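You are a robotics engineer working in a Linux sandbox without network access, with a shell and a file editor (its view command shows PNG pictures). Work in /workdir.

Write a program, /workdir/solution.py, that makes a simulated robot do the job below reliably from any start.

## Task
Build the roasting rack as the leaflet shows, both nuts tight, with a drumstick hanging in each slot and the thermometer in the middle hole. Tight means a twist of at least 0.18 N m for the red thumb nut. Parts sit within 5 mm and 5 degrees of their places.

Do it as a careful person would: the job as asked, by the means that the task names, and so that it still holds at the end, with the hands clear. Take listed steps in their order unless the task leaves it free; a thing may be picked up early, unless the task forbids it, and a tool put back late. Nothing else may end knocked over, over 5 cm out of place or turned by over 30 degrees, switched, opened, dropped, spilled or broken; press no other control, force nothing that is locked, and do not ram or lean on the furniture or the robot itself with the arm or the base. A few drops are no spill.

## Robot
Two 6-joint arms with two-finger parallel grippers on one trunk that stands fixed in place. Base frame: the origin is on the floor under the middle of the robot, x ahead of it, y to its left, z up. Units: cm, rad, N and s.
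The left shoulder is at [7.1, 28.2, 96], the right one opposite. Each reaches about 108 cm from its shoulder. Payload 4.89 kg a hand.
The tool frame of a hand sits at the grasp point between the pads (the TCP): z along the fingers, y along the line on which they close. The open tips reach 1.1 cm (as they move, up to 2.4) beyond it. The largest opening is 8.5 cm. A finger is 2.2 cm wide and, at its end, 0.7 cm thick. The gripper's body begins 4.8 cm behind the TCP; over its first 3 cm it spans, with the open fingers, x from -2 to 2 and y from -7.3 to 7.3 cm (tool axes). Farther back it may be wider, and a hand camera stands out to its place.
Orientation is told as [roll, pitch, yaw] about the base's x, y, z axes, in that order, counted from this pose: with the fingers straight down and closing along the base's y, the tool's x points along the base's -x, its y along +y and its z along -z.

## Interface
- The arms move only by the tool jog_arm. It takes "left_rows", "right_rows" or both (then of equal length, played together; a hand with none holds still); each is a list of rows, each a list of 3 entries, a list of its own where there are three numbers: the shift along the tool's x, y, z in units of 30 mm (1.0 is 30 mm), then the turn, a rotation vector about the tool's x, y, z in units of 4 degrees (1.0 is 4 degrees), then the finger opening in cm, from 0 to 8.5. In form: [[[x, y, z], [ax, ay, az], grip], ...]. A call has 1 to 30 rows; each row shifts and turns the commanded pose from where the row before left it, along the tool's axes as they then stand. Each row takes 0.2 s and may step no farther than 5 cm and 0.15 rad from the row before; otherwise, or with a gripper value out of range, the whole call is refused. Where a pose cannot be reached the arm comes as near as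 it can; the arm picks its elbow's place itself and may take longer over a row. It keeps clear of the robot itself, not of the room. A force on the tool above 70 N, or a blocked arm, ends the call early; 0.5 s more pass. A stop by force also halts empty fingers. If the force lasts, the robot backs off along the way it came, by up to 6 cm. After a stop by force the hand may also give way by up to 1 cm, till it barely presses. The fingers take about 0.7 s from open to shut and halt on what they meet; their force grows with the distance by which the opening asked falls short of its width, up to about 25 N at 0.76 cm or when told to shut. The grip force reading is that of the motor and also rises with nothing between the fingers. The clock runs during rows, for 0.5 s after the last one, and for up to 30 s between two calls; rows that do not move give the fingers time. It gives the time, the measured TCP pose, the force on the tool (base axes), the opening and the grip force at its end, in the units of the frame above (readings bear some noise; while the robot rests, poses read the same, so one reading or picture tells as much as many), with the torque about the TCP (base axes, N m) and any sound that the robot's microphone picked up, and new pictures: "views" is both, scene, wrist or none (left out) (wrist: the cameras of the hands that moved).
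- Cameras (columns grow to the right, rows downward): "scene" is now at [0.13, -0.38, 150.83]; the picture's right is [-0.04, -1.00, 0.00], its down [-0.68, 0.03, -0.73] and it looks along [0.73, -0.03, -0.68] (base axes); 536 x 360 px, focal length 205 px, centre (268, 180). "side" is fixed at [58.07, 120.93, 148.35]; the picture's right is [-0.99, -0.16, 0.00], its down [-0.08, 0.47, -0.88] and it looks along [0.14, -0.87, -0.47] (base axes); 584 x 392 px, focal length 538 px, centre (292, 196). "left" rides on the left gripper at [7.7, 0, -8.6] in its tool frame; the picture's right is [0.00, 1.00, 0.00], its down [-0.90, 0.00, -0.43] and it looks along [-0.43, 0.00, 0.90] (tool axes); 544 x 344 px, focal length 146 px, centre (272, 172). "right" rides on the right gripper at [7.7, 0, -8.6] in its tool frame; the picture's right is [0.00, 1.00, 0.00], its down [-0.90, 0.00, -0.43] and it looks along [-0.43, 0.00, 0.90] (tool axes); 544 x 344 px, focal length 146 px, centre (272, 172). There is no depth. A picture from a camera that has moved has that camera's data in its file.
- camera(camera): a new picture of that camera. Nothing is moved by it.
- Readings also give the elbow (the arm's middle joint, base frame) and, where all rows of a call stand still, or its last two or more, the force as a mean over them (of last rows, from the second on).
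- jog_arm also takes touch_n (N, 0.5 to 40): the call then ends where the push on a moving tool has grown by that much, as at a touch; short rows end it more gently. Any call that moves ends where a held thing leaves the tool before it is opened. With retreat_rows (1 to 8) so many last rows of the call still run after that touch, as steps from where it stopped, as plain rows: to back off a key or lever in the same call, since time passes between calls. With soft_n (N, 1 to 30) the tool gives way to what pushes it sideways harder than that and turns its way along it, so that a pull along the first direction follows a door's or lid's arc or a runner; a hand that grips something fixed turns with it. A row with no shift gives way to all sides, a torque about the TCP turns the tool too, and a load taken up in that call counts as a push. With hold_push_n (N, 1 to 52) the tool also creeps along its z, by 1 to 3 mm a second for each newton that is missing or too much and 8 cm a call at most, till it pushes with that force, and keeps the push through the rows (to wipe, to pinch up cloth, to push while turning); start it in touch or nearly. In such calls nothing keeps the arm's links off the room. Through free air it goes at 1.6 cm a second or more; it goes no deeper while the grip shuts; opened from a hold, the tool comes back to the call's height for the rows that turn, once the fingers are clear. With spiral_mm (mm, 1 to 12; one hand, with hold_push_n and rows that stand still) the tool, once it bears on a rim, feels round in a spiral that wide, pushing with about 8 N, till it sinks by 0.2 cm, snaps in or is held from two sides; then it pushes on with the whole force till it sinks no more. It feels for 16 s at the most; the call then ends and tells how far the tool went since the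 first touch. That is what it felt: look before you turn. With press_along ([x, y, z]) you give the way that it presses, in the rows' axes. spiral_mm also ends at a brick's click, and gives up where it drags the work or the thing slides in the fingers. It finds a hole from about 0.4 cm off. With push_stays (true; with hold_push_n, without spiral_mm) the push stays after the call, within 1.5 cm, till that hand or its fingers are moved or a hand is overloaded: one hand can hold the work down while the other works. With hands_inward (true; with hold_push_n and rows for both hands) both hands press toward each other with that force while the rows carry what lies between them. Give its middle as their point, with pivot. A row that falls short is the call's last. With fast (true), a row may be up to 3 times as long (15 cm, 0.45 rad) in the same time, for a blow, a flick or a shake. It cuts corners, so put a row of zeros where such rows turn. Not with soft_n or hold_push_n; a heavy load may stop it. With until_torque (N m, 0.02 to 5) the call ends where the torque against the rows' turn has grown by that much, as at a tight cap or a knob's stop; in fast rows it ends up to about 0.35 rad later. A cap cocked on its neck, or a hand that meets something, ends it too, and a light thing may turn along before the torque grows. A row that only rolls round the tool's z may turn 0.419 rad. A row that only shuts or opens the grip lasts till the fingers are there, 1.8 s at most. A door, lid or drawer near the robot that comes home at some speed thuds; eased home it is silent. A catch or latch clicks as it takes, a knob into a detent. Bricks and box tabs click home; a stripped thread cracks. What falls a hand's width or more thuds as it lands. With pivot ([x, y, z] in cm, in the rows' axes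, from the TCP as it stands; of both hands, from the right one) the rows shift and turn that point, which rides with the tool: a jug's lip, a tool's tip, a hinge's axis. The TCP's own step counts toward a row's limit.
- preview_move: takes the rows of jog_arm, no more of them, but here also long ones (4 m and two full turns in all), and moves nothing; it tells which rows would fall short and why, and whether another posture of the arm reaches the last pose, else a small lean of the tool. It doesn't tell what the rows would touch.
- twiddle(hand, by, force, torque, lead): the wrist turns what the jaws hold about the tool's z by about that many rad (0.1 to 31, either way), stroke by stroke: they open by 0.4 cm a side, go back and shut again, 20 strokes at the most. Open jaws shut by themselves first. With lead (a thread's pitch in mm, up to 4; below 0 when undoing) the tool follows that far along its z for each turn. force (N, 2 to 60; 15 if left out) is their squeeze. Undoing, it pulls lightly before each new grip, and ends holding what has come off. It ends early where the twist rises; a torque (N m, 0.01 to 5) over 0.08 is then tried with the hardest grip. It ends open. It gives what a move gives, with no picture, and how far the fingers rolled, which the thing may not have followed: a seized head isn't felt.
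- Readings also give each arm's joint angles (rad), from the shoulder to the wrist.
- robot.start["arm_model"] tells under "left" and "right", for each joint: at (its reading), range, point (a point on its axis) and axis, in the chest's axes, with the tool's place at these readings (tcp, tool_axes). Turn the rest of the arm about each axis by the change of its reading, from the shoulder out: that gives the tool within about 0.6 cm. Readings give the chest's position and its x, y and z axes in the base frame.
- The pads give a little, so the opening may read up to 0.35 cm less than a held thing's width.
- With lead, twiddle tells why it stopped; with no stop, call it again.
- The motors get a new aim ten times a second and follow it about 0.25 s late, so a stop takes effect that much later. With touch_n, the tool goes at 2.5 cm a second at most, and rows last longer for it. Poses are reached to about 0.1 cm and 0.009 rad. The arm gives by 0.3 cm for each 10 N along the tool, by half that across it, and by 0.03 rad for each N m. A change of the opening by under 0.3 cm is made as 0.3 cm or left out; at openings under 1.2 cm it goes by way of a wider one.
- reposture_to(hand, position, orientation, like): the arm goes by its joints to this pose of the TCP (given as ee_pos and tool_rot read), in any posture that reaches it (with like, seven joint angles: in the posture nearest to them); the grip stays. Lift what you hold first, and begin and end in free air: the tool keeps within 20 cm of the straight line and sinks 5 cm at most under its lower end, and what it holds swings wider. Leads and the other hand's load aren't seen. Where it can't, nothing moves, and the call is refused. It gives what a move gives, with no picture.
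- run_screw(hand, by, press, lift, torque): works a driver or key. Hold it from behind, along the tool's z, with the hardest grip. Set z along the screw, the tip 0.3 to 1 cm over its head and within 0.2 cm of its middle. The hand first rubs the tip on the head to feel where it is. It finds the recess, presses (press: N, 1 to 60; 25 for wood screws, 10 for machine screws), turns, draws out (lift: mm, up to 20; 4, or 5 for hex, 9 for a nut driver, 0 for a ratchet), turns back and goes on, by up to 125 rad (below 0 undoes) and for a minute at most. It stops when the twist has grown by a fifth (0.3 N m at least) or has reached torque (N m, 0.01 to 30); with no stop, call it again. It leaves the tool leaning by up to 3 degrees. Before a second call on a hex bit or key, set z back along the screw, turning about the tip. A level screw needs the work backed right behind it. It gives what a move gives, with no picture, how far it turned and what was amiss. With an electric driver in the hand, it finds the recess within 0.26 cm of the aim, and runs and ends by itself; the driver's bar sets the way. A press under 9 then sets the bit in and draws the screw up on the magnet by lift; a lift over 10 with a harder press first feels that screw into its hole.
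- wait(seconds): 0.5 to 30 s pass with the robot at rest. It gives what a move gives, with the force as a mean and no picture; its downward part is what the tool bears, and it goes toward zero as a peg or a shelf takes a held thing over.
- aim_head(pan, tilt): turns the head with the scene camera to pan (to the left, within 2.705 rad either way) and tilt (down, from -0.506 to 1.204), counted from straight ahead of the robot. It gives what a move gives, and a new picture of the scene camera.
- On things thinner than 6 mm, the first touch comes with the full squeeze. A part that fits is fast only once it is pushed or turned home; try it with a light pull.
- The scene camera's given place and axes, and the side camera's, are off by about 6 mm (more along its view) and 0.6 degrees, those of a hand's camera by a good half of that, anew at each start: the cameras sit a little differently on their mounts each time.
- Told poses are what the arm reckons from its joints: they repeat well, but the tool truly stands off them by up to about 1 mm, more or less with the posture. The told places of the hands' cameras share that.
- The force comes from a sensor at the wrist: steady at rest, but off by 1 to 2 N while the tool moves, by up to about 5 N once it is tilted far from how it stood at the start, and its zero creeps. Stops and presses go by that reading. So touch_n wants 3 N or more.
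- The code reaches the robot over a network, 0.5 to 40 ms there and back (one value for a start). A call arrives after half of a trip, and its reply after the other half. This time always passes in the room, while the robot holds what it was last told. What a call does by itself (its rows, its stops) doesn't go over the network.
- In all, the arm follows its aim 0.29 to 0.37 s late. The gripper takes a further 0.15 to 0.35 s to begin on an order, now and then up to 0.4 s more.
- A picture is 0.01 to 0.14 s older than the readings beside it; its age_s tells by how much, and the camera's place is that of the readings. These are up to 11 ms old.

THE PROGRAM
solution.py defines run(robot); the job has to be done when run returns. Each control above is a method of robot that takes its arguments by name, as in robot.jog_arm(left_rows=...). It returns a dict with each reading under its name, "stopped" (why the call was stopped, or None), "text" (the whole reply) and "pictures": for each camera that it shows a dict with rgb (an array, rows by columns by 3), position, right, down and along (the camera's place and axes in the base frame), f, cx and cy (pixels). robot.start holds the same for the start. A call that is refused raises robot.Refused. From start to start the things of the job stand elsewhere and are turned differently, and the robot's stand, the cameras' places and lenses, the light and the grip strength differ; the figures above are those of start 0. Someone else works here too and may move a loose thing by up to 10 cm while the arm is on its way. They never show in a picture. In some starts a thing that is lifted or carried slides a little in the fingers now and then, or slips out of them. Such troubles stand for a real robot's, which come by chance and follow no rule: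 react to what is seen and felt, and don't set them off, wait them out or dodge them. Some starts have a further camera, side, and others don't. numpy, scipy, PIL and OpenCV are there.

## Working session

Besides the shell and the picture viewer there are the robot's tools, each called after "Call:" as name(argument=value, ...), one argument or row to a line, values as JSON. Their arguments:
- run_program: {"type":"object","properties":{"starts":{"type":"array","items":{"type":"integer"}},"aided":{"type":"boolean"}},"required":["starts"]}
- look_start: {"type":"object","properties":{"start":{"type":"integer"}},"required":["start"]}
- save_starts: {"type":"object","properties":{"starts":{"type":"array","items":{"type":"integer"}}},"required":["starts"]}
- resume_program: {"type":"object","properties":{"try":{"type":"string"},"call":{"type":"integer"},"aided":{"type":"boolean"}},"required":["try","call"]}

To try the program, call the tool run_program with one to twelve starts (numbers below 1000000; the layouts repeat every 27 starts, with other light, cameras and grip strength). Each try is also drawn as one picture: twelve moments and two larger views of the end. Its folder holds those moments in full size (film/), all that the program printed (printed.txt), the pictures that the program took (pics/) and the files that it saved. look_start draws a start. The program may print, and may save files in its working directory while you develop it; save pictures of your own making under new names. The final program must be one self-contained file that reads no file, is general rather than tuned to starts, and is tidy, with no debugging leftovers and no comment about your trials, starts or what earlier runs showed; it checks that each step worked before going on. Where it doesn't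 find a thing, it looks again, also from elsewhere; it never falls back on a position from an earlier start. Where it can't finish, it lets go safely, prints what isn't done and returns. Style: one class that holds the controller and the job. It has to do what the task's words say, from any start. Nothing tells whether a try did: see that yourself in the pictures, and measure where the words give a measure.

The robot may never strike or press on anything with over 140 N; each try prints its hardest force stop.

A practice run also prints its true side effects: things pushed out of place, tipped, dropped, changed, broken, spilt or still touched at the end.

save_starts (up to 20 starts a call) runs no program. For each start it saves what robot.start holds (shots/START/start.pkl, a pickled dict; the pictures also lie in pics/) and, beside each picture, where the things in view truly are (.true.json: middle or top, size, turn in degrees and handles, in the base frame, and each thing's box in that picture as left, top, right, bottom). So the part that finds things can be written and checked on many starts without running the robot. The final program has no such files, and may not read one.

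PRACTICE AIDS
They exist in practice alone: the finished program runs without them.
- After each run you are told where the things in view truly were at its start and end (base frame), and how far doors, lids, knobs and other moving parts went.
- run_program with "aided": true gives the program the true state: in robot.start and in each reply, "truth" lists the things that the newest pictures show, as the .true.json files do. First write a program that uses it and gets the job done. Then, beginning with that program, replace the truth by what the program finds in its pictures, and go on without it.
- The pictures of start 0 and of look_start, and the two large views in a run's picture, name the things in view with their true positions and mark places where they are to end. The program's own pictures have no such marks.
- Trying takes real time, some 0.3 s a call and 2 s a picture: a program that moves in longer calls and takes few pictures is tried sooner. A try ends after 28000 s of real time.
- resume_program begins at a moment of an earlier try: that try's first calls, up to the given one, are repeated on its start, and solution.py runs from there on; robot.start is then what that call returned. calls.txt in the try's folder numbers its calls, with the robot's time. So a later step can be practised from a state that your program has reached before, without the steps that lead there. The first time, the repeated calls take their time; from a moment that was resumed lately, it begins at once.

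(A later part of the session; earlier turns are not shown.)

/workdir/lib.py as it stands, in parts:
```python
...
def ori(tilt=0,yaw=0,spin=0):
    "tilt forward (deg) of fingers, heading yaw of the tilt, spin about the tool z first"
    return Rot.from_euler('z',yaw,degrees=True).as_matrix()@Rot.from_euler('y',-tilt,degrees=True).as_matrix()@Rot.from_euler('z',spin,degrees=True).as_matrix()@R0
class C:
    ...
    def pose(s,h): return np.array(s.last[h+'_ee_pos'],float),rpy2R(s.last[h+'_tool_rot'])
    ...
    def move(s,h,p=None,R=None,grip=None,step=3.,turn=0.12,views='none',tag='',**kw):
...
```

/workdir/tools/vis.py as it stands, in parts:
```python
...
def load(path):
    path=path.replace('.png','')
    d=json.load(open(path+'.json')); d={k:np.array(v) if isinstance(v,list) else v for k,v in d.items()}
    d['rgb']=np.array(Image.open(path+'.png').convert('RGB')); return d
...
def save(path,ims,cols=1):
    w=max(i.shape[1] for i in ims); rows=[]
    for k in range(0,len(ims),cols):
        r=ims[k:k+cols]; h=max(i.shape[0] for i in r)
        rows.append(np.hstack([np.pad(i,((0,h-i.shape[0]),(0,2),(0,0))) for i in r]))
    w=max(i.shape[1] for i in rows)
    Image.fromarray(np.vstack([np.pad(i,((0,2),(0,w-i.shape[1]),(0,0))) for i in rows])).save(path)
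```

```bash
cd /workdir; cat solution.py; cat tools/vis.py; cat tools/mont.py
```

```text
import sys,os
sys.path.insert(0,'/workdir')
from lib import *
def run(robot):
    c=C(robot); c.show=lambda *a:None
    rail=c.truth('rail')[0]['centre']; X,Y=round(rail[0]-12.5-4.5)+4.5,round(rail[1])
    log=[]
    def snap(h,tag):
        r=robot.camera(camera=h); p=dict(r['pictures'][h]); p.update(tag=tag,hand=h,tcp=c.pose(h),gap=c.last[h+'_finger_gap'],truth=r['truth']); log.append(p); return r
    def near(r,name,p):
        T=[t for t in r['truth'] if name in t['name']]
        return min(T,key=lambda t:np.linalg.norm(np.array(t['centre'])-p)) if T else None
    def inhand(h,name,tag):
        r=snap(h,tag); p,R=c.pose(h); t=near(r,name,p)
        if t: print('HAND',tag,'t',c.last['time'],np.round(R.T@(np.array(t['centre'])-p),2),t['yaw'],t['tilt'],'gap',c.last[h+'_finger_gap'],t['centre'])
        return t
    try:
        for h in PARK: c.move(h,PARK[h],ori(0),grip=8.5)
        snap('left','park'); snap('right','park'); p=dict(c.pic('scene')); p.update(tag='scene',hand='scene'); log.append(p)
        for h,s in(('right',-1),('left',1)):
            c.move(h,[X-12,Y+s*28,108],ori(0)); snap(h,'high')
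            c.move(h,[X-8,Y+s*8,106],ori(0)); snap(h,'high')
            for dx,dy,z,t,hd,sp in((-3,17,88,0,0,0),(-3,17,88,0,0,80),(-3,17,88,0,0,-80),(3,15,90,35,0,-150*s),(3,15,92,30,-40*s,-60*s),(5,16,90,35,0,0)):
                if sp==-80: c.move(h,None,ori(0))
                if sp==-150*s: c.move(h,None,ori(0,0,-80*s)) if s>0 else (c.move(h,None,ori(0)),c.move(h,None,ori(0,0,80)))
                c.move(h,[X+dx,Y+s*dy,z],ori(t,hd,sp)); snap(h,'cal')
            c.move(h,[X-10,Y+s*15,108],ori(0)); c.move(h,PARK[h],ori(0))
        for k,(py,sy) in enumerate(((31.5,-18.6),(38.5,18.6))):
            h,hd=('right',90) if k==0 and Y<0 and X>87 else ('left',0)
            R=ori(55,hd); P=np.array([X-14,Y+py,86.]); S=np.array([X-.27,Y+sy,86.])
            c.move(h,P-9*R[:,2]+[0,0,12],R,grip=4); snap(h,'postlook')
            c.move(h,P-6*R[:,2],R); snap(h,'postlook')
            c.move(h,P,R,step=1.5); c.move(h,P,R,grip=0); inhand(h,'post','post0')
            c.move(h,P+[0,0,6],R,step=1); inhand(h,'post','post1')
            c.move(h,[X-12,Y+22,92],R); R=ori(55)
            c.move(h,S+[0,0,5],R); t=inhand(h,'post','post2')
            c.move(h,c.cmd[h][0]+[S[0]-t['centre'][0],S[1]-t['centre'][1],88.3-t['centre'][2]],R)
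            c.move(h,c.cmd[h][0]+[0,0,-4.2],R,step=.3,touch_n=6)
            c.move(h,c.pose(h)[0],R,grip=3.5)
            c.move(h,c.cmd[h][0]-7*R[:,2],R); inhand(h,'post','post3')
            c.move(h,c.cmd[h][0]+[-5,0,12],R)
            if h=='right' or k==1: c.move(h,PARK[h],ori(0))
        h,s=('left',1) if Y>-1 else ('right',-1)
        c.move(h,[X-8,Y+3*s,106],ori(20,0,-90*s)); R=ori(40,0,180); P=np.array([X+9.7,Y,78.3])
        c.move(h,[X+3,Y,100],R,grip=4.8); snap(h,'raillook')
        c.move(h,P+[-1,0,7],R); t=inhand(h,'rail','raillook')
        P=np.array(t['centre'])+[-2.85,0,1.3]
        c.move(h,P+[0,0,3],R); snap(h,'raillook'); c.move(h,P,R,step=.3,touch_n=4); c.move(h,None,R,grip=0); inhand(h,'rail','rail0')
        c.move(h,P+[0,0,3],R,step=.5); c.move(h,P+[-2,0,18],R,step=1.5); inhand(h,'rail','rail1')
        c.move(h,[X-3.3,Y,95.6],R,step=1.5); t=inhand(h,'rail','rail2')
        c.move(h,c.cmd[h][0]+[X-.4-t['centre'][0],Y-t['centre'][1],0])
        c.move(h,c.cmd[h][0]+[0,0,-3],None,step=.15,touch_n=5); inhand(h,'rail','rail3')
        c.move(h,None,None,grip=4.8); c.move(h,c.cmd[h][0]+[-4,0,3]); inhand(h,'rail','rail4')
        c.move(h,[X-14,Y+3*s,106],ori(20,0,-90*s)); c.move(h,PARK[h],ori(0))
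        nuts=sorted({tuple(t['centre']) for p in log[:20] for t in p.get('truth',[]) if 'nut' in t['name']},key=lambda n:-n[1])
        for (h,s),n in zip((('left',1),('right',-1)),nuts):
            n=list(n[:2])
            if reach(h,n+[100],ori(0))[0]<1 or np.hypot(n[0]-X+14,n[1]-Y+38.5)<10 or abs(n[0]-X)<11.5: print('skip nut'); continue
            c.move(h,n+[102],ori(0),grip=4.5); c.move(h,n+[86],ori(0)); t=inhand(h,'nut','nutlook'); print('nut moved',np.round(np.array(t['centre'][:2])-n,1)); n=t['centre'][:2]
            c.move(h,n+[81]); t=inhand(h,'nut','nutlook'); c.move(h,n+[78.05],step=1); c.move(h,None,None,grip=0); inhand(h,'nut','nut0')
            c.move(h,n+[100]); inhand(h,'nut','nut1'); R=ori(4 if reach(h,[X,Y+s*18.6,98],ori(0))[0]<.2 else 0)
            c.move(h,[X-.27,Y+s*18.6,98],R); t=inhand(h,'nut','nut2')
            c.move(h,c.cmd[h][0]+[X-.27-t['centre'][0],Y+s*18.6-t['centre'][1],-1.2])
            c.move(h,c.cmd[h][0]+[0,0,-2],step=.15,touch_n=4); inhand(h,'nut','nut3')
            for i in range(5):
                r=c.last=robot.twiddle(hand=h,by=31,force=15,torque=.3,lead=1.0); c.cmd[h]=c.pose(h); c.grip[h]=r[h+'_finger_gap']; print('TW',r['fingers rolled'],r['stopped'])
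                if r['stopped']: break
            c.move(h,c.cmd[h][0]+[-1,0,3],None,grip=4); inhand(h,'nut','nut4'); c.move(h,c.cmd[h][0]+[-8,0,5]); c.move(h,None,ori(0,0,-80) if R2rpy(c.cmd[h][1])[2]<0 else ori(0)); c.move(h,PARK[h],ori(0))
        for h,s in(('left',1),('right',-1)):
          for dy,sy,lean in((40,2.8,0),(33.4,8.4,0),(26.8,14,12)):
            dy*=s; sy*=s; lean*=s
            R=Rot.from_euler('x',-lean,degrees=True).as_matrix()@ori(-8)
            G=np.array([X+2.5-2.9,Y+dy,77.9]); P=G-.9*R[:,2]; N=R.T@(G+[7.85,0,0]-P)
            c.move(h,[X-6,Y+dy+4*s,102],ori(0),grip=5.5)
            c.move(h,P+[0,3*s if lean else 0,8],R); t=inhand(h,'drum','drumlook')
            c.move(h,P-4*R[:,2],R); c.move(h,P,R,step=1,touch_n=8); c.move(h,None,None,grip=0); inhand(h,'drum','drum0')
            c.move(h,P-4*R[:,2],R,step=1); c.move(h,[X-5,Y+33*s,96],ori(10)); R=ori(70); c.move(h,[X-11,Y+27*s,97],ori(60))
            H=np.array([X-1.25,Y+sy,93.45])-R@N
            c.move(h,H+[-5,0,0],R); inhand(h,'drum','drum2')
            c.move(h,H+[.3,0,0],R,step=.3,touch_n=6); c.move(h,c.cmd[h][0]+[-.05,0,-1.2],R,step=.15,touch_n=3)
            c.move(h,None,R,grip=4.8); c.move(h,c.cmd[h][0]+[-7,0,0],R,step=1); inhand(h,'drum','drum4')
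            c.move(h,[X-12,Y+22*s,98],ori(50))
          c.move(h,PARK[h],ori(0))
        h='right'; R=ori(35,25); D=np.array([X-14,Y-38.5,83.1]); P=D-R@[1.0,0,2.2]
        c.move(h,[X-12,Y-38.5,92],ori(0),grip=6); snap(h,'thermolook')
        c.move(h,P+[0,0,6],R); inhand(h,'thermo','thermolook')
        c.move(h,P,R,step=1,touch_n=5); c.move(h,None,None,grip=0); inhand(h,'thermo','thermo0')
        c.move(h,P+[0,0,9],R,step=1.5); inhand(h,'thermo','thermo1'); c.move(h,P+[0,0,20],R)
        Q=P-D+[X+1.25,Y,92.7+7.0+.7]; c.move(h,Q+[0,0,2.5],R); c.move(h,Q,R); t=inhand(h,'thermo','thermo2')
        c.move(h,c.cmd[h][0]+[X+1.25-t['centre'][0],Y-t['centre'][1],0])
        c.move(h,c.cmd[h][0]+[0,0,-8.2],R,step=.3,touch_n=3); inhand(h,'thermo','thermo3')
        c.move(h,None,None,grip=5); c.move(h,c.cmd[h][0]-5*R[:,2],R); inhand(h,'thermo','thermo4')
        c.move(h,c.cmd[h][0]+[-5,0,5]); c.move(h,PARK[h],ori(0))
    except (SystemExit,TypeError) as e: print('ABORT',repr(e))
    import pickle; pickle.dump(dict(X=X,Y=Y,log=log,start={k:v for k,v in robot.start.items()}),open('log.pkl','wb'))
    for i in range(12): print('.'*250)
import json,numpy as np,cv2
from PIL import Image
def load(path):
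    path=path.replace('.png','')
    d=json.load(open(path+'.json')); d={k:np.array(v) if isinstance(v,list) else v for k,v in d.items()}
    d['rgb']=np.array(Image.open(path+'.png').convert('RGB')); return d
def proj(c,P):
    d=np.asarray(P,float)-c['position']; w=d@c['along']
    return np.stack([c['cx']+c['f']*(d@c['right'])/w,c['cy']+c['f']*(d@c['down'])/w],-1)
def ray(c,uv):
    uv=np.asarray(uv,float)
    return c['along']+((uv[...,:1]-c['cx'])*c['right']+(uv[...,1:]-c['cy'])*c['down'])/c['f']
def hit(c,uv,z):
    r=ray(c,uv); return c['position']+r*((z-c['position'][2])/r[...,2:])
def plane(c,o,a,b,ar,br,s,grid=1):
    "picture of plane o+a*u+b*v ; columns along a, rows along b"
    u=np.arange(ar[0],ar[1],(1 if ar[1]>ar[0] else -1)/s);v=np.arange(br[0],br[1],(1 if br[1]>br[0] else -1)/s)
    P=np.array(o,float)+u[None,:,None]*np.array(a,float)+v[:,None,None]*np.array(b,float)
    uv=(proj(c,P)-0.5).astype(np.float32)
    im=cv2.remap(c['rgb'],uv[...,0],uv[...,1],cv2.INTER_CUBIC).copy()
    if grid:
        for k in np.arange(np.ceil(min(ar)/grid)*grid,max(ar),grid):
            x=int(round(abs(k-ar[0])*s)); im[::6,min(x,im.shape[1]-1)]=(0,255,0); cv2.putText(im,'%g'%k,(x+1,10),0,.35,(255,255,0))
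        for k in np.arange(np.ceil(min(br)/grid)*grid,max(br),grid):
            y=int(round(abs(k-br[0])*s)); im[min(y,im.shape[0]-1),::6]=(0,255,0); cv2.putText(im,'%g'%k,(1,y-1),0,.35,(255,255,0))
    return im
def top(c,z,xr,yr,s,grid=1):
    return plane(c,(0,0,z),(0,1,0),(1,0,0),(yr[1],yr[0]),(xr[1],xr[0]),s,grid)
def save(path,ims,cols=1):
    w=max(i.shape[1] for i in ims); rows=[]
    for k in range(0,len(ims),cols):
        r=ims[k:k+cols]; h=max(i.shape[0] for i in r)
        rows.append(np.hstack([np.pad(i,((0,h-i.shape[0]),(0,2),(0,0))) for i in r]))
    w=max(i.shape[1] for i in rows)
    Image.fromarray(np.vstack([np.pad(i,((0,2),(0,w-i.shape[1]),(0,0))) for i in rows])).save(path)
import sys
from PIL import Image
# mont.py out cols scale [crop=l,t,r,b] files...
out,cols,sc=sys.argv[1],int(sys.argv[2]),float(sys.argv[3]); fs=sys.argv[4:]
crop=None; ims=[]
for f in fs:
    if f.startswith('crop='): crop=tuple(map(int,f[5:].split(','))) if f[5:] else None; continue
    im=Image.open(f).convert('RGB')
    if crop: im=im.crop(crop)
    ims.append(im.resize((int(im.width*sc),int(im.height*sc)),Image.BICUBIC))
w=max(i.width for i in ims);h=max(i.height for i in ims)
W=Image.new('RGB',(w*cols,h*((len(ims)+cols-1)//cols)))
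for i,im in enumerate(ims): W.paste(im,((i%cols)*w,(i//cols)*h))
W.save(out)
```

```bash
cd /workdir; for s in 3 7; do echo == $s; grep -v '^\.\.\.' runs/012_start$s/printed.txt | cut -c1-170 | grep -v 'post\|rail' | head -90; done; ls runs/012_start3
```

```text
== 3
   STOP stopped in row 7 (left hand): the force on the tool changed by as much as was asked; the commanded pose now lies on the row's line, as far along as the tool got
   STOP stopped in row 5 (left hand): the force on the tool changed by as much as was asked; the commanded pose now lies on the row's line, as far along as the tool got
   STOP stopped in row 16 (left hand): the force on the tool changed by as much as was asked; the commanded pose now lies on the row's line, as far along as the tool got
skip nut
HAND nutlook t 162.1 [-0.08 -0.01  9.71] 142.0 0 gap 4.52 [66.4, -9.8, 76.2]
nut moved [0. 0.]
HAND nutlook t 163.2 [-0.06 -0.02  4.74] 142.0 0 gap 4.52 [66.4, -9.8, 76.2]
HAND nut0 t 166.7 [-0.07 -0.02  1.79] 142.0 0 gap 2.57 [66.4, -9.8, 76.2]
HAND nut1 t 169.1 [-0.03  0.01  1.77] 142.0 0 gap 2.57 [66.4, -9.8, 98.1]
HAND nut2 t 171.2 [-0.1  -0.08  1.83] 142.0 0 gap 2.57 [84.3, -12.7, 96.0]
   STOP stopped in row 9 (right hand): the force on the tool changed by as much as was asked; the commanded pose now lies on the row's line, as far along as the tool got
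HAND nut3 t 174.5 [-0.05  0.01  1.79] 142.0 0 gap 2.57 [84.2, -12.6, 94.1]
TW 18.151 None
TW 15.708 None
TW 4.468 the twist at the wrist rose to the torque asked for
HAND nut4 t 345.1 [-1.05 -0.08  5.02] 121.0 0 gap 4.13 [84.2, -12.6, 93.5]
HAND drumlook t 355.9 [-4.02  0.12  8.54] -90.0 90 gap 5.5 [87.0, 46.0, 77.9]
HAND drum0 t 361.5 [-2.87  0.01  0.67] -90.0 90 gap 3.39 [87.0, 45.9, 77.9]
HAND drum2 t 369.9 [-2.91 -0.    0.75] -75.0 12 gap 3.39 [77.4, 8.7, 88.7]
   STOP stopped in row 4 (left hand): the force on the tool changed by as much as was asked; the commanded pose now lies on the row's line, as far along as the tool got
HAND drum4 t 379.3 [-4.72  0.01  7.86] -75.0 0 gap 4.8 [83.1, 8.7, 87.8]
HAND drumlook t 385.8 [-3.95  0.16  8.35] -90.0 90 gap 5.5 [87.0, 39.4, 77.9]
HAND drum0 t 391.2 [-2.81 -0.03  0.47] -90.0 90 gap 3.28 [87.0, 39.3, 77.9]
HAND drum2 t 399.5 [-2.85  0.01  0.52] -75.0 12 gap 3.16 [77.3, 14.4, 88.6]
   STOP stopped in row 5 (left hand): the force on the tool changed by as much as was asked; the commanded pose now lies on the row's line, as far along as the tool got
HAND drum4 t 409.1 [-5.06  0.05  7.74] -75.0 0 gap 4.84 [83.2, 14.4, 87.8]
HAND drumlook t 415.4 [-3.96 -1.2   8.88] -90.0 90 gap 5.58 [87.0, 32.8, 77.9]
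HAND drum0 t 421.1 [-2.9  -0.03  0.64] -90.0 90 gap 3.55 [87.1, 32.7, 77.9]
HAND drum2 t 428.8 [-2.87  0.02  0.69] -64.0 12 gap 3.55 [77.5, 19.9, 88.5]
   STOP stopped in row 3 (left hand): the force on the tool changed by as much as was asked; the commanded pose now lies on the row's line, as far along as the tool got
HAND drum4 t 438.4 [-4.68  0.34  7.92] -65.0 0 gap 4.8 [83.3, 20.2, 87.8]
HAND drumlook t 447.5 [-4.   -0.03  8.37] -90.0 90 gap 5.54 [87.0, -34.0, 77.9]
HAND drum0 t 452.9 [-2.93  0.03  0.5 ] -90.0 90 gap 2.73 [87.0, -34.0, 77.9]
HAND drum2 t 461.3 [-2.95 -0.02  0.6 ] -75.0 12 gap 2.65 [77.2, 3.2, 88.6]
   STOP stopped in row 7 (right hand): the force on the tool changed by as much as was asked; the commanded pose now lies on the row's line, as far along as the tool got
HAND drum4 t 471.2 [-5.29  0.06  7.89] -75.0 0 gap 4.8 [83.2, 3.2, 87.8]
HAND drumlook t 477.8 [-4.02 -0.04  8.4 ] -90.0 90 gap 5.54 [87.0, -27.4, 77.9]
HAND drum0 t 483.4 [-2.87  0.05  0.53] -90.0 90 gap 3.43 [87.0, -27.3, 77.9]
HAND drum2 t 491.5 [-2.96  0.01  0.57] -75.0 12 gap 3.43 [77.4, -2.4, 88.7]
   STOP stopped in row 6 (right hand): the force on the tool changed by as much as was asked; the commanded pose now lies on the row's line, as far along as the tool got
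HAND drum4 t 501.2 [-5.09  0.08  7.71] -76.0 0 gap 4.84 [83.2, -2.3, 87.8]
HAND drumlook t 507.6 [-3.91  1.24  8.97] -90.0 90 gap 5.54 [87.0, -20.8, 77.9]
HAND drum0 t 513.4 [-2.75 -0.04  0.75] -91.0 90 gap 3.12 [87.0, -20.8, 77.9]
HAND drum2 t 521.2 [-2.88 -0.03  0.78] -87.0 12 gap 3.12 [77.7, -8.0, 88.6]
   STOP stopped in row 4 (right hand): the force on the tool changed by as much as was asked; the commanded pose now lies on the row's line, as far along as the tool got
HAND drum4 t 530.7 [-4.56 -0.17  7.69] -84.0 0 gap 4.8 [83.1, -8.1, 87.8]
HAND thermolook t 540.7 [6.29 0.1  9.69] -90.0 0 gap 6.01 [70.5, -32.5, 80.1]
HAND thermo0 t 546.0 [ 2.89 -0.    4.63] -90.0 0 gap 4.17 [70.5, -32.6, 80.2]
HAND thermo1 t 548.0 [ 2.88 -0.04  4.67] -90.0 0 gap 4.17 [70.6, -32.6, 89.1]
HAND thermo2 t 553.9 [ 2.86 -0.08  4.64] -90.0 0 gap 4.17 [85.9, 5.9, 97.3]
   STOP stopped in row 5 (right hand): the force on the tool changed by as much as was asked; the commanded pose now lies on the row's line, as far along as the tool got
HAND thermo3 t 556.3 [ 2.92 -0.05  4.7 ] -90.0 0 gap 4.17 [85.7, 6.0, 96.7]
HAND thermo4 t 558.8 [5.13 0.7  9.89] -91.0 39 gap 4.99 [83.9, 6.0, 95.2]
== 7
   STOP stopped in row 15 (left hand): the force on the tool changed by as much as was asked; the commanded pose now lies on the row's line, as far along as the tool got
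   STOP stopped in row 15 (left hand): the force on the tool changed by as much as was asked; the commanded pose now lies on the row's line, as far along as the tool got
   STOP stopped in row 10 (right hand): the force on the tool changed by as much as was asked; the commanded pose now lies on the row's line, as far along as the tool got
   STOP stopped in row 12 (right hand): the force on the tool changed by as much as was asked; the commanded pose now lies on the row's line, as far along as the tool got
HAND nutlook t 164.0 [-0.27 -0.11  9.72] -172.0 0 gap 4.48 [72.5, -9.8, 76.2]
nut moved [0. 0.]
HAND nutlook t 165.2 [-0.2  -0.08  4.75] -172.0 0 gap 4.48 [72.5, -9.8, 76.2]
HAND nut0 t 169.3 [-0.22  0.04  1.82] -172.0 0 gap 2.56 [72.5, -9.7, 76.2]
HAND nut1 t 171.6 [-0.26  0.03  1.81] -172.0 0 gap 2.56 [72.6, -9.8, 98.0]
HAND nut2 t 174.2 [-0.19  0.1   1.77] -172.0 0 gap 2.56 [84.4, 14.6, 96.1]
   STOP stopped in row 9 (left hand): the force on the tool changed by as much as was asked; the commanded pose now lies on the row's line, as far along as the tool got
HAND nut3 t 177.3 [-0.22  0.09  1.82] -172.0 0 gap 2.56 [84.2, 14.6, 94.1]
TW 18.5 None
TW 15.708 None
TW 4.084 the twist at the wrist rose to the torque asked for
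HAND nut4 t 342.6 [-1.08 -0.2   4.79] 168.0 0 gap 4.0 [84.3, 14.6, 93.5]
HAND nutlook t 353.0 [0.01 0.02 9.93] 44.0 0 gap 4.48 [65.3, -18.3, 76.2]
nut moved [0. 0.]
HAND nutlook t 354.0 [-0.02  0.07  4.93] 44.0 0 gap 4.48 [65.3, -18.3, 76.2]
HAND nut0 t 356.5 [ 0.04 -0.01  1.95] 44.0 0 gap 2.6 [65.3, -18.4, 76.2]
HAND nut1 t 358.7 [-0.04  0.06  2.  ] 44.0 0 gap 2.6 [65.4, -18.3, 98.1]
HAND nut2 t 360.8 [ 0.02 -0.03  1.94] 44.0 0 gap 2.6 [84.3, -22.4, 96.1]
   STOP stopped in row 9 (right hand): the force on the tool changed by as much as was asked; the commanded pose now lies on the row's line, as far along as the tool got
HAND nut3 t 364.0 [0.05 0.03 1.96] 44.0 0 gap 2.6 [84.2, -22.6, 94.1]
TW 18.326 None
TW 15.708 None
TW 4.224 the twist at the wrist rose to the torque asked for
HAND nut4 t 531.4 [-0.91  0.03  5.07] 24.0 0 gap 4.12 [84.3, -22.6, 93.5]
HAND drumlook t 541.0 [-4.02  0.25  8.34] -90.0 90 gap 5.47 [87.0, 36.0, 77.9]
HAND drum0 t 546.4 [-2.94  0.11  0.52] -89.0 90 gap 3.56 [87.0, 35.9, 77.9]
HAND drum2 t 555.3 [-2.93  0.14  0.54] -74.0 12 gap 3.51 [77.3, -1.2, 88.8]
   STOP stopped in row 8 (left hand): the force on the tool changed by as much as was asked; the commanded pose now lies on the row's line, as far along as the tool got
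HAND drum4 t 565.2 [-5.28  0.09  7.6 ] -73.0 0 gap 4.8 [83.1, -1.3, 87.8]
HAND drumlook t 573.3 [-4.08  0.12  8.45] -90.0 90 gap 5.52 [87.0, 29.4, 77.9]
HAND drum0 t 578.4 [-2.88  0.06  0.62] -90.0 90 gap 3.79 [87.0, 29.4, 77.9]
HAND drum2 t 586.1 [-2.93  0.1   0.56] -75.0 12 gap 3.79 [77.4, 4.4, 88.7]
   STOP stopped in row 3 (left hand): the force on the tool changed by as much as was asked; the commanded pose now lies on the row's line, as far along as the tool got
HAND drum4 t 594.9 [-4.63  0.05  7.77] -74.0 0 gap 4.76 [83.1, 4.4, 87.8]
HAND drumlook t 601.3 [-4.01 -1.31  8.84] -90.0 90 gap 5.47 [87.0, 22.8, 77.9]
HAND drum0 t 606.8 [-2.92  0.03  0.53] -90.0 90 gap 3.72 [87.0, 22.9, 77.9]
HAND drum2 t 614.3 [-2.92  0.07  0.5 ] -63.0 12 gap 3.68 [77.3, 10.0, 88.7]
   STOP stopped in row 5 (left hand): the force on the tool changed by as much as was asked; the commanded pose now lies on the row's line, as far along as the tool got
HAND drum4 t 623.4 [-5.    0.2   7.85] -64.0 0 gap 4.84 [83.3, 10.1, 87.8]
HAND drumlook t 633.6 [-3.89  0.01  8.6 ] -90.0 90 gap 5.52 [87.0, -44.0, 77.9]
HAND drum0 t 638.3 [-2.79  0.09  0.65] -90.0 90 gap 3.6 [87.0, -44.0, 77.9]
HAND drum2 t 646.4 [-2.78  0.05  0.64] -76.0 12 gap 3.51 [77.5, -6.7, 88.5]
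   STOP stopped in row 6 (right hand): the force on the tool changed by as much as was asked; the commanded pose now lies on the row's line, as far along as the tool got
HAND drum4 t 655.7 [-4.94  0.05  7.73] -75.0 0 gap 4.84 [83.3, -6.8, 87.8]
HAND drumlook t 662.0 [-3.92 -0.03  8.47] -90.0 90 gap 5.52 [87.0, -37.4, 77.9]
HAND drum0 t 667.5 [-2.83  0.06  0.61] -90.0 90 gap 3.79 [87.0, -37.4, 77.9]
HAND drum2 t 676.1 [-2.77  0.08  0.61] -76.0 12 gap 3.79 [77.4, -12.4, 88.5]
   STOP stopped in row 6 (right hand): the force on the tool changed by as much as was asked; the commanded pose now lies on the row's line, as far along as the tool got
HAND drum4 t 686.3 [-5.08  0.06  7.82] -75.0 0 gap 4.8 [83.3, -12.4, 87.8]
HAND drumlook t 692.4 [-4.02  1.1   8.75] -90.0 90 gap 5.47 [87.0, -30.8, 77.9]
HAND drum0 t 697.8 [-2.76 -0.02  0.5 ] -90.0 90 gap 3.79 [86.9, -30.7, 77.9]
HAND drum2 t 705.1 [-2.76  0.05  0.44] -86.0 12 gap 3.79 [77.2, -17.8, 88.5]
   STOP stopped in row 16 (right hand): the force on the tool changed by as much as was asked; the commanded pose now lies on the row's line, as far along as the tool got
   STOP stopped in row 3 (right hand): the force on the tool changed by as much as was asked; the commanded pose now lies on the row's line, as far along as the tool got
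HAND drum4 t 713.4 [-4.75 -0.04  7.83] -83.0 2 gap 4.84 [81.8, -17.9, 87.8]
HAND thermolook t 725.1 [6.37 0.12 9.71] -90.0 0 gap 6.03 [70.5, -42.5, 80.1]
HAND thermo0 t 730.0 [2.93 0.1  4.7 ] -90.0 0 gap 4.16 [70.5, -42.5, 80.2]
HAND thermo1 t 731.9 [2.91 0.11 4.72] -90.0 0 gap 4.16 [70.5, -42.4, 89.2]
HAND thermo2 t 737.7 [2.93 0.12 4.73] -90.0 0 gap 4.16 [85.6, -3.8, 97.2]
   STOP stopped in row 20 (right hand): the force on the tool changed by as much as was asked; the commanded pose now lies on the row's line, as far along as the tool got
HAND thermo3 t 743.0 [2.95 0.05 4.73] -90.0 1 gap 4.16 [85.8, -4.1, 92.0]
HAND thermo4 t 745.2 [ 4.   -0.05 11.53] -92.0 0 gap 5.04 [85.9, -4.1, 89.9]
calls.txt
film
film.png
log.pkl
pics
printed.txt
solution.py
```

```bash
cd /workdir; for s in 2 3 7 8 14; do echo == $s; grep 'HAND post[012]\|HAND rail[0123] ' runs/012_start$s/printed.txt | cut -c6-100 ; done; echo; grep -v '^\.\.\.' runs/012_start14/printed.txt | cut -c1-150 | grep -v 'HAND post\|HAND rail\|look' | sed 's/the force on the tool changed.*/touch/'
```

```text
== 2
post0 t 80.3 [ 0.97 -0.04  0.82] -90.0 0 gap 1.4 [70.5, 32.5, 84.6]
post1 t 82.2 [ 0.99 -0.04  0.8 ] -90.0 0 gap 1.4 [70.5, 32.5, 90.6]
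post2 t 87.3 [ 1.04 -0.03  0.85] -90.0 0 gap 1.4 [84.2, -17.7, 89.5]
post0 t 106.0 [1.11 0.03 0.89] -91.0 0 gap 1.4 [70.5, 39.5, 84.6]
post1 t 107.9 [1.1  0.03 0.91] -91.0 0 gap 1.4 [70.5, 39.5, 90.6]
post2 t 111.5 [1.1  0.01 0.9 ] -91.0 0 gap 1.4 [84.2, 19.6, 89.6]
rail0 t 138.8 [0.94 0.03 3.12] -90.0 0 gap 4.25 [97.1, 0.9, 77.0]
rail1 t 143.3 [0.92 0.05 3.08] -90.0 0 gap 4.25 [95.0, 1.0, 94.5]
rail2 t 145.6 [0.95 0.02 3.07] -90.0 0 gap 4.25 [84.0, 1.1, 93.9]
rail3 t 149.6 [ 0.92 -0.02  3.1 ] -90.0 0 gap 4.25 [84.0, 1.0, 92.5]
== 3
post0 t 80.6 [1.07 0.   0.82] -90.0 0 gap 1.36 [70.5, 37.5, 84.6]
post1 t 82.5 [1.05 0.   0.84] -90.0 0 gap 1.36 [70.5, 37.5, 90.6]
post2 t 87.8 [1.09 0.03 0.81] -90.0 0 gap 1.36 [84.2, -12.7, 89.5]
post0 t 104.7 [1.11 0.04 0.82] -89.0 0 gap 1.36 [70.5, 44.6, 84.6]
post1 t 106.7 [1.13 0.03 0.77] -89.0 0 gap 1.36 [70.5, 44.6, 90.6]
post2 t 110.4 [1.12 0.02 0.77] -89.0 0 gap 1.36 [84.2, 24.7, 89.6]
rail0 t 135.3 [ 1.27 -0.05  2.96] -90.0 0 gap 4.25 [97.2, 6.0, 77.0]
rail1 t 140.1 [1.24 0.02 2.87] -90.0 0 gap 4.25 [95.1, 6.0, 95.0]
rail2 t 142.5 [1.22 0.03 2.93] -90.0 0 gap 4.25 [84.1, 6.0, 94.2]
rail3 t 147.2 [1.2  0.02 2.9 ] -90.0 0 gap 4.25 [84.0, 6.0, 92.5]
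== 7
post0 t 79.9 [1.09 0.04 0.85] -90.0 0 gap 1.4 [70.5, 27.5, 84.6]
post1 t 81.7 [1.07 0.05 0.91] -90.0 0 gap 1.4 [70.6, 27.5, 90.6]
post2 t 87.0 [1.02 0.07 0.87] -90.0 0 gap 1.4 [84.3, -22.6, 89.6]
post0 t 105.1 [1.   0.07 0.75] -89.0 0 gap 1.4 [70.5, 34.6, 84.6]
post1 t 106.9 [1.05 0.06 0.74] -89.0 0 gap 1.4 [70.5, 34.6, 90.6]
post2 t 110.3 [ 1.07 -0.01  0.73] -89.0 0 gap 1.4 [84.2, 14.6, 89.6]
rail0 t 136.8 [1.   0.02 3.27] -90.0 0 gap 4.24 [97.1, -4.2, 77.0]
rail1 t 141.3 [ 1.06 -0.07  3.23] -90.0 0 gap 4.24 [95.2, -4.0, 94.5]
rail2 t 143.5 [ 1.05 -0.01  3.28] -90.0 0 gap 4.24 [84.2, -4.1, 93.8]
rail3 t 147.3 [1.03 0.02 3.27] -90.0 0 gap 4.24 [84.0, -4.0, 92.5]
== 8
post0 t 84.1 [ 1.22 -0.07  0.91] -91.0 0 gap 1.4 [75.5, 27.5, 84.6]
post1 t 86.0 [ 1.21 -0.08  0.9 ] -91.0 0 gap 1.4 [75.5, 27.5, 90.6]
post2 t 91.3 [ 1.13 -0.07  1.01] 179.0 0 gap 1.4 [89.3, -22.7, 89.4]
post0 t 110.5 [ 1.1  -0.03  0.67] -89.0 1 gap 1.4 [75.5, 34.6, 84.6]
post1 t 112.3 [1.08 0.04 0.65] -89.0 0 gap 1.36 [75.5, 34.8, 90.6]
post2 t 115.9 [1.04 0.05 0.63] -89.0 0 gap 1.36 [89.3, 15.0, 89.7]
rail0 t 143.1 [1.02 0.16 3.28] -90.0 0 gap 4.24 [102.1, -4.1, 77.0]
rail1 t 147.6 [1.01 0.14 3.23] -90.0 0 gap 4.24 [100.2, -4.2, 94.4]
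rail2 t 149.9 [1.01 0.11 3.22] -90.0 0 gap 4.24 [89.2, -4.1, 93.8]
rail3 t 153.7 [1.05 0.19 3.27] -90.0 0 gap 4.24 [89.1, -4.1, 92.5]
== 14
post0 t 81.8 [ 1.   -0.06  0.84] -89.0 0 gap 1.41 [75.5, 37.5, 84.6]
post1 t 83.7 [ 1.   -0.07  0.84] -89.0 0 gap 1.41 [75.5, 37.5, 90.6]
post2 t 89.0 [1.03 0.02 0.89] -89.0 0 gap 1.41 [89.3, -12.6, 89.6]
post0 t 107.7 [ 1.16 -0.01  0.56] -89.0 1 gap 1.36 [75.5, 44.6, 84.6]
post1 t 109.6 [ 1.16 -0.02  0.56] -89.0 0 gap 1.36 [75.5, 44.6, 90.6]
post2 t 113.2 [1.1  0.03 0.54] -90.0 0 gap 1.36 [89.2, 24.7, 89.6]
rail0 t 140.7 [ 1.49 -0.04  3.  ] -90.0 0 gap 4.24 [102.2, 6.0, 77.0]
rail1 t 145.4 [1.37 0.05 3.09] -90.0 5 gap 4.24 [100.3, 6.0, 94.8]
rail2 t 147.8 [ 1.42 -0.01  3.04] -90.0 5 gap 4.24 [89.4, 6.0, 94.2]
rail3 t 152.1 [1.4  0.04 3.04] -90.0 4 gap 4.24 [89.0, 6.0, 92.6]

   STOP stopped in row 15 (left hand): touch
   STOP stopped in row 15 (left hand): touch
   STOP stopped in row 15 (left hand): touch
nut moved [0. 0.]
HAND nut0 t 171.0 [0.02 0.02 1.82] -149.0 0 gap 2.53 [70.4, 7.7, 76.2]
HAND nut1 t 173.3 [-0.04 -0.01  1.84] -149.0 0 gap 2.53 [70.4, 7.7, 98.1]
HAND nut2 t 175.8 [0.01 0.01 1.89] -149.0 0 gap 2.53 [89.3, 24.6, 96.1]
   STOP stopped in row 10 (left hand): touch
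HAND nut3 t 179.2 [0.   0.   1.81] -149.0 0 gap 2.53 [89.2, 24.6, 94.1]
TW 18.326 None
TW 15.708 None
TW 4.014 the twist at the wrist rose to the torque asked for
HAND nut4 t 348.2 [-1.09 -0.4   4.96] -180.0 0 gap 4.13 [89.2, 24.6, 93.5]
skip nut
HAND drum0 t 364.4 [-2.85  0.01  0.55] -90.0 90 gap 3.84 [92.0, 46.0, 77.9]
HAND drum2 t 372.8 [-2.4  -0.03  0.84] -75.0 13 gap 3.84 [82.4, 8.7, 88.0]
   STOP stopped in row 18 (left hand): touch
   STOP stopped in row 3 (left hand): touch
HAND drum4 t 382.0 [ 0.77 -0.08  9.31] -75.0 0 gap 4.83 [87.1, 8.7, 82.1]
HAND drum0 t 393.5 [-2.93 -0.05  0.49] -90.0 90 gap 3.84 [92.0, 39.3, 77.9]
HAND drum2 t 401.4 [-2.96 -0.02  0.48] -76.0 12 gap 3.84 [82.3, 14.3, 88.8]
   STOP stopped in row 6 (left hand): touch
HAND drum4 t 411.1 [-5.31 -0.81  8.1 ] -75.0 9 gap 4.83 [88.6, 13.6, 87.8]
HAND drum0 t 423.0 [-2.96  0.01  0.53] -90.0 90 gap 3.87 [92.0, 32.8, 77.9]
HAND drum2 t 430.5 [-3.01  0.01  0.55] -66.0 12 gap 3.87 [82.3, 19.9, 88.8]
   STOP stopped in row 8 (left hand): touch
HAND drum4 t 440.6 [-5.33 -0.62  8.33] -66.0 10 gap 4.83 [88.7, 19.3, 87.7]
HAND drum0 t 455.5 [-2.82  0.07  0.59] -90.0 90 gap 3.84 [92.0, -34.0, 77.9]
HAND drum2 t 463.9 [-2.82  0.08  0.46] -75.0 12 gap 3.84 [82.3, 3.3, 88.6]
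   STOP stopped in row 7 (right hand): touch
HAND drum4 t 473.6 [-5.15  0.19  7.9 ] -72.0 2 gap 4.83 [88.4, 3.4, 87.8]
HAND drum0 t 485.4 [-3.   -0.01  0.44] -91.0 90 gap 3.71 [92.0, -27.3, 77.9]
HAND drum2 t 493.5 [-2.98  0.03  0.39] -76.0 12 gap 3.71 [82.1, -2.3, 88.7]
   STOP stopped in row 9 (right hand): touch
HAND drum4 t 503.7 [-5.33  0.06  7.76] -75.0 2 gap 4.83 [88.2, -2.3, 87.8]
HAND drum0 t 515.5 [-3.03  0.04  0.69] -90.0 90 gap 3.84 [92.1, -20.7, 77.9]
HAND drum2 t 523.1 [-3.04  0.13  0.64] -82.0 13 gap 3.81 [82.4, -7.8, 88.8]
   STOP stopped in row 7 (right hand): touch
HAND drum4 t 533.0 [-5.14 -0.05  7.44] -78.0 2 gap 4.8 [87.8, -7.9, 87.8]
HAND thermo0 t 548.7 [3.04 0.09 4.65] -90.0 0 gap 4.16 [75.5, -32.5, 80.2]
HAND thermo1 t 550.6 [3.07 0.07 4.67] -90.0 0 gap 4.16 [75.5, -32.4, 89.2]
HAND thermo2 t 557.4 [3.11 0.1  5.18] -91.0 4 gap 4.16 [90.7, 6.3, 96.7]
   STOP stopped in row 3 (right hand): touch
HAND thermo3 t 559.4 [3.05 0.06 5.22] -91.0 4 gap 4.16 [90.8, 6.1, 96.7]
    heard thud, thud, thud
HAND thermo4 t 562.7 [115.01  -6.89  47.32] -94.0 88 gap 5.04 [30.4, -30.4, 2.0]
```

```bash
cd /workdir; head -5 runs/012_start3/calls.txt | cut -c1-300; grep -n 'twiddle' runs/012_start3/calls.txt | cut -c1-200; awk 'NR>150 && NR<190' runs/012_start3/calls.txt | cut -c1-160
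```

```text
1 1.9 s jog_arm
2 4.2 s jog_arm
3 4.3 s camera
4 4.3 s camera
5 4.3 s camera
122:122 240.8 s twiddle
123:123 305.8 s twiddle
124:124 343.3 s twiddle
151 387.0 s jog_arm
152 389.3 s jog_arm
153 391.2 s jog_arm
154 391.3 s camera
155 393.0 s jog_arm
156 394.7 s jog_arm
157 397.2 s jog_arm
158 399.5 s jog_arm
159 399.5 s camera
160 403.8 s jog_arm
161 405.4 s jog_arm
162 406.9 s jog_arm
163 409.1 s jog_arm
164 409.1 s camera
165 411.2 s jog_arm
166 413.5 s jog_arm
167 415.4 s jog_arm
168 415.4 s camera
169 416.5 s jog_arm
170 418.8 s jog_arm
171 421.1 s jog_arm
172 421.2 s camera
173 422.7 s jog_arm
174 424.6 s jog_arm
175 426.9 s jog_arm
176 428.8 s jog_arm
177 428.8 s camera
178 433.1 s jog_arm
179 434.3 s jog_arm
180 436.3 s jog_arm
181 438.4 s jog_arm
182 438.5 s camera
183 440.2 s jog_arm
184 442.9 s jog_arm
185 445.6 s jog_arm
186 447.5 s jog_arm
187 447.5 s camera
188 448.6 s jog_arm
189 450.9 s jog_arm
```

View /workdir/runs/012_start14/film.png

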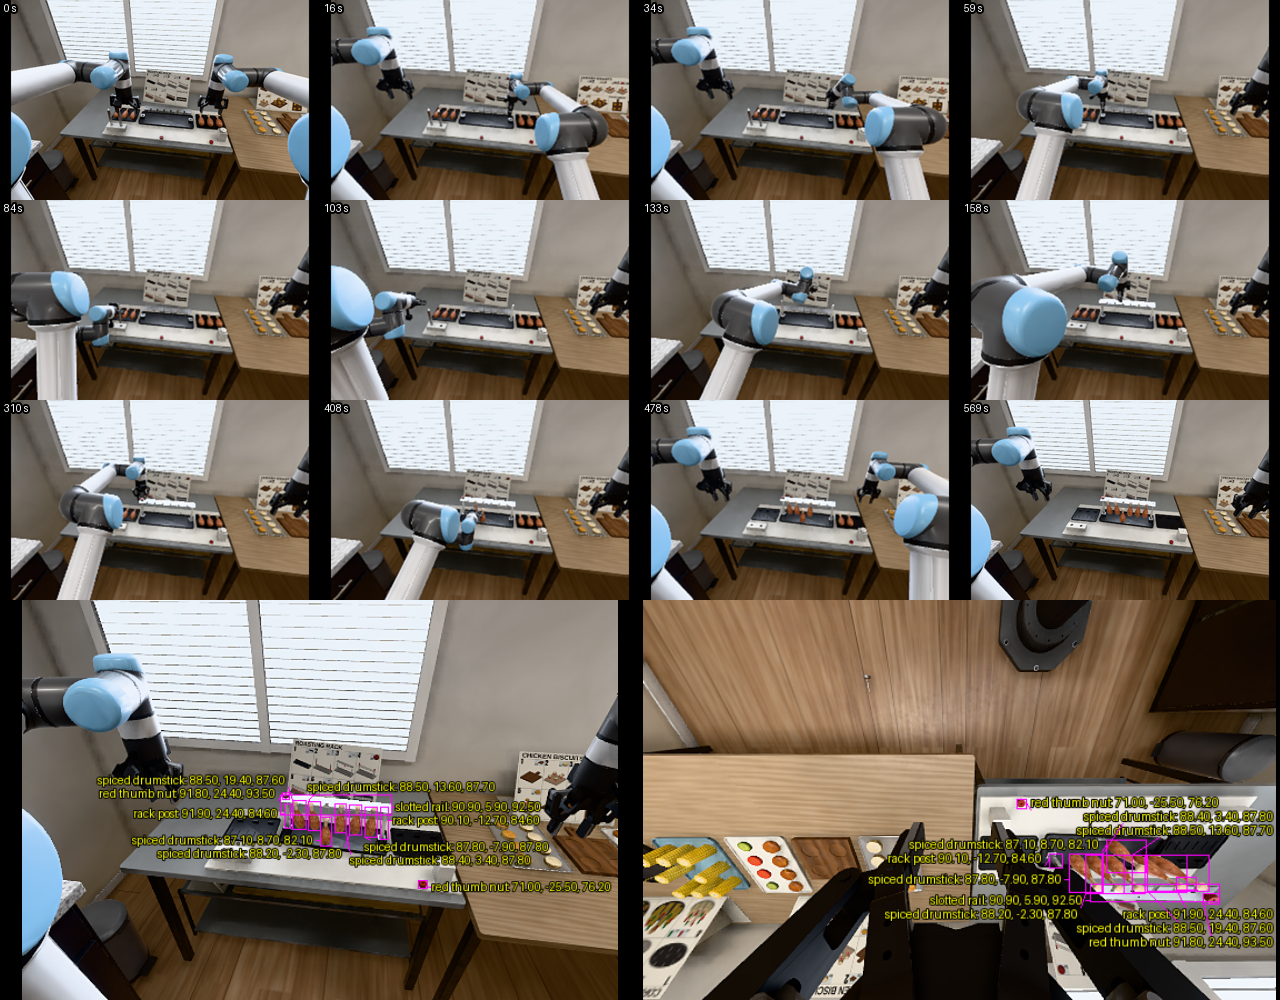

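```bash
cd /workdir; awk 'NR>124 && NR<140' runs/012_start3/calls.txt | cut -c1-160; grep -v '^\.\.\.' runs/012_start26/printed.txt | cut -c1-400 | head -20
```

```text
125 345.1 s jog_arm
126 345.1 s camera
127 346.6 s jog_arm
128 347.8 s jog_arm
129 351.2 s jog_arm
130 353.9 s jog_arm
131 355.9 s jog_arm
132 355.9 s camera
133 357.0 s jog_arm
134 359.3 s jog_arm
135 361.5 s jog_arm
136 361.5 s camera
137 363.2 s jog_arm
138 365.1 s jog_arm
139 367.4 s jog_arm
time: 10.5
left_ee_pos: [54.94, 44.96, 115.01]
left_tool_rot: [-0.001, 0.0, 0.0]
left_wrist_force: [0.8, -0.5, 0.2]
left_torque: [0.06, 0.12, -0.02]
left_finger_gap: 8.53
left_grasp_force: 0.0
left_joint angles: [-0.337, -0.047, 0.0, 1.599, 1.552, 1.571, -0.337]
left_elbow: [4.3, 40.71, 138.5]
right_ee_pos: [80.61, -0.91, 106.22]
right_tool_rot: [0.0, -0.002, 0.0]
right_wrist_force: [-0.3, -0.5, 0.5]
right_torque: [0.08, -0.05, 0.0]
right_finger_gap: 8.53
right_grasp_force: 0.0
right_joint angles: [0.346, 1.114, 0.0, 0.047, 1.162, 1.573, 0.346]
right_elbow: [41.59, -28.4, 114.8]
right hand out of reach, approached as far as the arm can: row 6 (row 6: joint 3 at its end (1 is at the shoulder); short by 1.1 cm and 0.0 rad)
right joints allow a turn about the tool's z of: [2.618, -3.316]
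chest position: [-0.0, -0.0, 95.99]
```

```bash
cd /workdir; cp solution.py dev_collect.py; cat > solution.py <<'E'
import sys,os
sys.path.insert(0,'/workdir')
from lib import *
def run(robot):
    c=C(robot); c.show=lambda *a:None; h='left'
    def st(tag):
        r=robot.camera(camera=h); p,R=c.pose(h)
        t=min([t for t in r['truth'] if 'drum' in t['name']],key=lambda t:np.linalg.norm(np.array(t['centre'])-p))
        print(tag,'gap',c.last[h+'_finger_gap'],'F',c.last[h+'_grasp_force'],c.last[h+'_wrist_force'],np.round(R.T@(np.array(t['centre'])-p),2),t['yaw'],t['tilt'])
    st('a')
    p0,R=c.pose(h)
    for g in (4.9,4.6,4.3,4.0):
        c.move(h,None,None,grip=g); c.last=robot.wait(seconds=1); st('g%.1f'%g)
    c.move(h,p0+[0,0,6],R,step=1); c.last=robot.wait(seconds=1); st('lift')
    c.move(h,[79,39,96],ori(10)); st('up'); c.move(h,[73,33,97],ori(60)); st('tilt');c.move(h,[73,33,97],ori(70)); st('tilt')
    c.last=robot.wait(seconds=10); st('wait')
    c.move(h,[73,13,97],ori(70)); st('side')
    c.move(h,[79,39,96],ori(10));c.move(h,p0+[0,0,4],R);c.move(h,p0+[0,0,.1],R,step=1);st('back');c.move(h,None,None,grip=5.5);c.move(h,p0+[0,0,6],R);st('free')
E
```

```text
(no output)
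```

Call:
resume_program(
  try="runs/012_start3",
  call=134,
  aided=true,
)

```text
start 3: the program ran to its end; ended at 401 s after 33 calls; force stops 0; side effects: none; picture: runs/013_start3/film.png
truly, at the start (base frame, cm): rack post middle [70.5, 44.5, 84.6], turned -90.0 degrees; rack post middle [70.5, 37.5, 84.6], turned -90.0 degrees; slotted rail middle [97.0, 6.0, 77.0], turned -90.0 degrees; spiced drumstick middle [87.0, 46.0, 77.9], turned -90.0 degrees; spiced drumstick middle [87.0, 39.4, 77.9], turned -90.0 degrees; spiced drumstick middle [87.0, 32.8, 77.9], turned -90.0 degrees; spiced drumstick middle [87.0, -20.8, 77.9], turned -90.0 degrees; spiced drumstick middle [87.0, -27.4, 77.9], turned -90.0 degrees; spiced drumstick middle [87.0, -34.0, 77.9], turned -90.0 degrees; oven thermometer middle [70.5, -32.5, 80.1], turned -90.0 degrees; red thumb nut middle [73.8, -9.7, 76.2], turned 166.0 degrees; red thumb nut middle [66.4, -9.8, 76.2], turned 142.0 degrees; ribbed meat tray middle [87.0, 39.4, 76.3], turned -90.0 degrees; ribbed meat tray middle [87.0, -27.4, 76.3], turned -90.0 degrees
truly, at the end (base frame, cm): rack post middle [84.2, 24.6, 84.6], turned -90.0 degrees; rack post middle [84.2, -12.6, 84.6], turned -92.0 degrees; slotted rail middle [84.1, 6.1, 92.5], turned -90.0 degrees; spiced drumstick middle [87.0, 46.0, 77.9], turned -90.0 degrees; spiced drumstick middle [87.0, 39.4, 77.9], turned -90.0 degrees; spiced drumstick middle [87.0, 32.8, 77.9], turned -90.0 degrees; spiced drumstick middle [87.0, -20.8, 77.9], turned -90.0 degrees; spiced drumstick middle [87.0, -27.4, 77.9], turned -90.0 degrees; spiced drumstick middle [87.0, -34.0, 77.9], turned -90.0 degrees; oven thermometer middle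 [70.5, -32.5, 80.1], turned -90.0 degrees; red thumb nut middle [73.8, -9.7, 76.2], turned 166.0 degrees; red thumb nut middle [84.2, -12.6, 93.5], turned 121.0 degrees; ribbed meat tray middle [87.0, 39.4, 76.3], turned -90.0 degrees; drip pan middle [84.5, 6.0, 77.2], turned -90.0 degrees; white prep board middle [83.0, 6.0, 78.4], turned -90.0 degrees
a gap 5.5 F 0.1 [0.2, -1.0, 0.3] [-2.9   0.12  0.61] -90.0 90
g4.9 gap 4.88 F 0.1 [-0.2, -1.1, 0.1] [-2.9   0.12  0.61] -90.0 90
g4.6 gap 4.56 F 0.0 [0.1, -0.9, 0.0] [-2.9   0.12  0.61] -90.0 90
g4.3 gap 4.29 F 0.1 [0.1, -1.0, 0.2] [-2.9   0.02  0.61] -90.0 90
g4.0 gap 4.1 F 3.0 [0.3, -0.8, 0.5] [-2.89 -0.05  0.6 ] -90.0 90
lift gap 4.1 F 3.0 [0.5, -0.1, -1.3] [-2.89 -0.04  0.59] -90.0 90
up gap 4.1 F 2.8 [0.1, 0.4, -0.9] [-2.94  0.    0.64] -86.0 72
tilt gap 4.1 F 2.9 [1.5, 0.8, -1.8] [-2.99 -0.01  0.67] -76.0 22
tilt gap 4.1 F 3.0 [1.9, 0.6, -2.1] [-2.94  0.02  0.7 ] -75.0 12
wait gap 4.1 F 3.3 [2.0, 0.4, -2.2] [-2.94  0.03  0.7 ] -75.0 12
side gap 4.1 F 3.0 [1.9, 1.1, -1.9] [-2.93 -0.01  0.72] -75.0 12
back gap 4.1 F 2.8 [0.4, -0.1, -1.0] [-2.87  0.03  0.62] -90.0 90
free gap 5.58 F 0.0 [0.5, -0.7, -0.5] [-3.69  0.02  6.55] -90.0 90
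```

```bash
cd /workdir
cat > tools/logv.py <<'E'
import sys,pickle,numpy as np,cv2
sys.path.insert(0,'/workdir/tools')
from vis import *
# logv.py run out cols scale idx...
L=pickle.load(open('/workdir/runs/%s/log.pkl'%sys.argv[1],'rb'))['log']
if len(sys.argv)==2:
    print(' '.join('%d:%s%s'%(i,p['tag'],p['hand'][0].upper()) for i,p in enumerate(L))); sys.exit()
ims=[]
for i in sys.argv[5:]:
    p=L[int(i)]; s=float(sys.argv[4]); im=cv2.resize(p['rgb'],None,fx=s,fy=s,interpolation=cv2.INTER_CUBIC)
    cv2.putText(im,'%s %s'%(i,p['tag']),(3,14),0,.5,(255,255,0),1); ims.append(im)
save(sys.argv[2],ims,int(sys.argv[3]))
E
python tools/logv.py 012_start3; python tools/logv.py 012_start3 v/a.png 3 1 0 3 4 5 6 8 19 20 21 23 24 31
```

```text
0:parkL 1:parkR 2:sceneS 3:highR 4:highR 5:calR 6:calR 7:calR 8:calR 9:calR 10:calR 11:highL 12:highL 13:calL 14:calL 15:calL 16:calL 17:calL 18:calL 19:postlookL 20:postlookL 21:post0L 22:post1L 23:post2L 24:post3L 25:postlookL 26:postlookL 27:post0L 28:post1L 29:post2L 30:post3L 31:raillookL 32:raillookL 33:raillookL 34:rail0L 35:rail1L 36:rail2L 37:rail3L 38:rail4L 39:nutlookR 40:nutlookR 41:nut0R 42:nut1R 43:nut2R 44:nut3R 45:nut4R 46:drumlookL 47:drum0L 48:drum2L 49:drum4L 50:drumlookL 51:drum0L 52:drum2L 53:drum4L 54:drumlookL 55:drum0L 56:drum2L 57:drum4L 58:drumlookR 59:drum0R 60:drum2R 61:drum4R 62:drumlookR 63:drum0R 64:drum2R 65:drum4R 66:drumlookR 67:drum0R 68:drum2R 69:drum4R 70:thermolookR 71:thermolookR 72:thermo0R 73:thermo1R 74:thermo2R 75:thermo3R 76:thermo4R
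```

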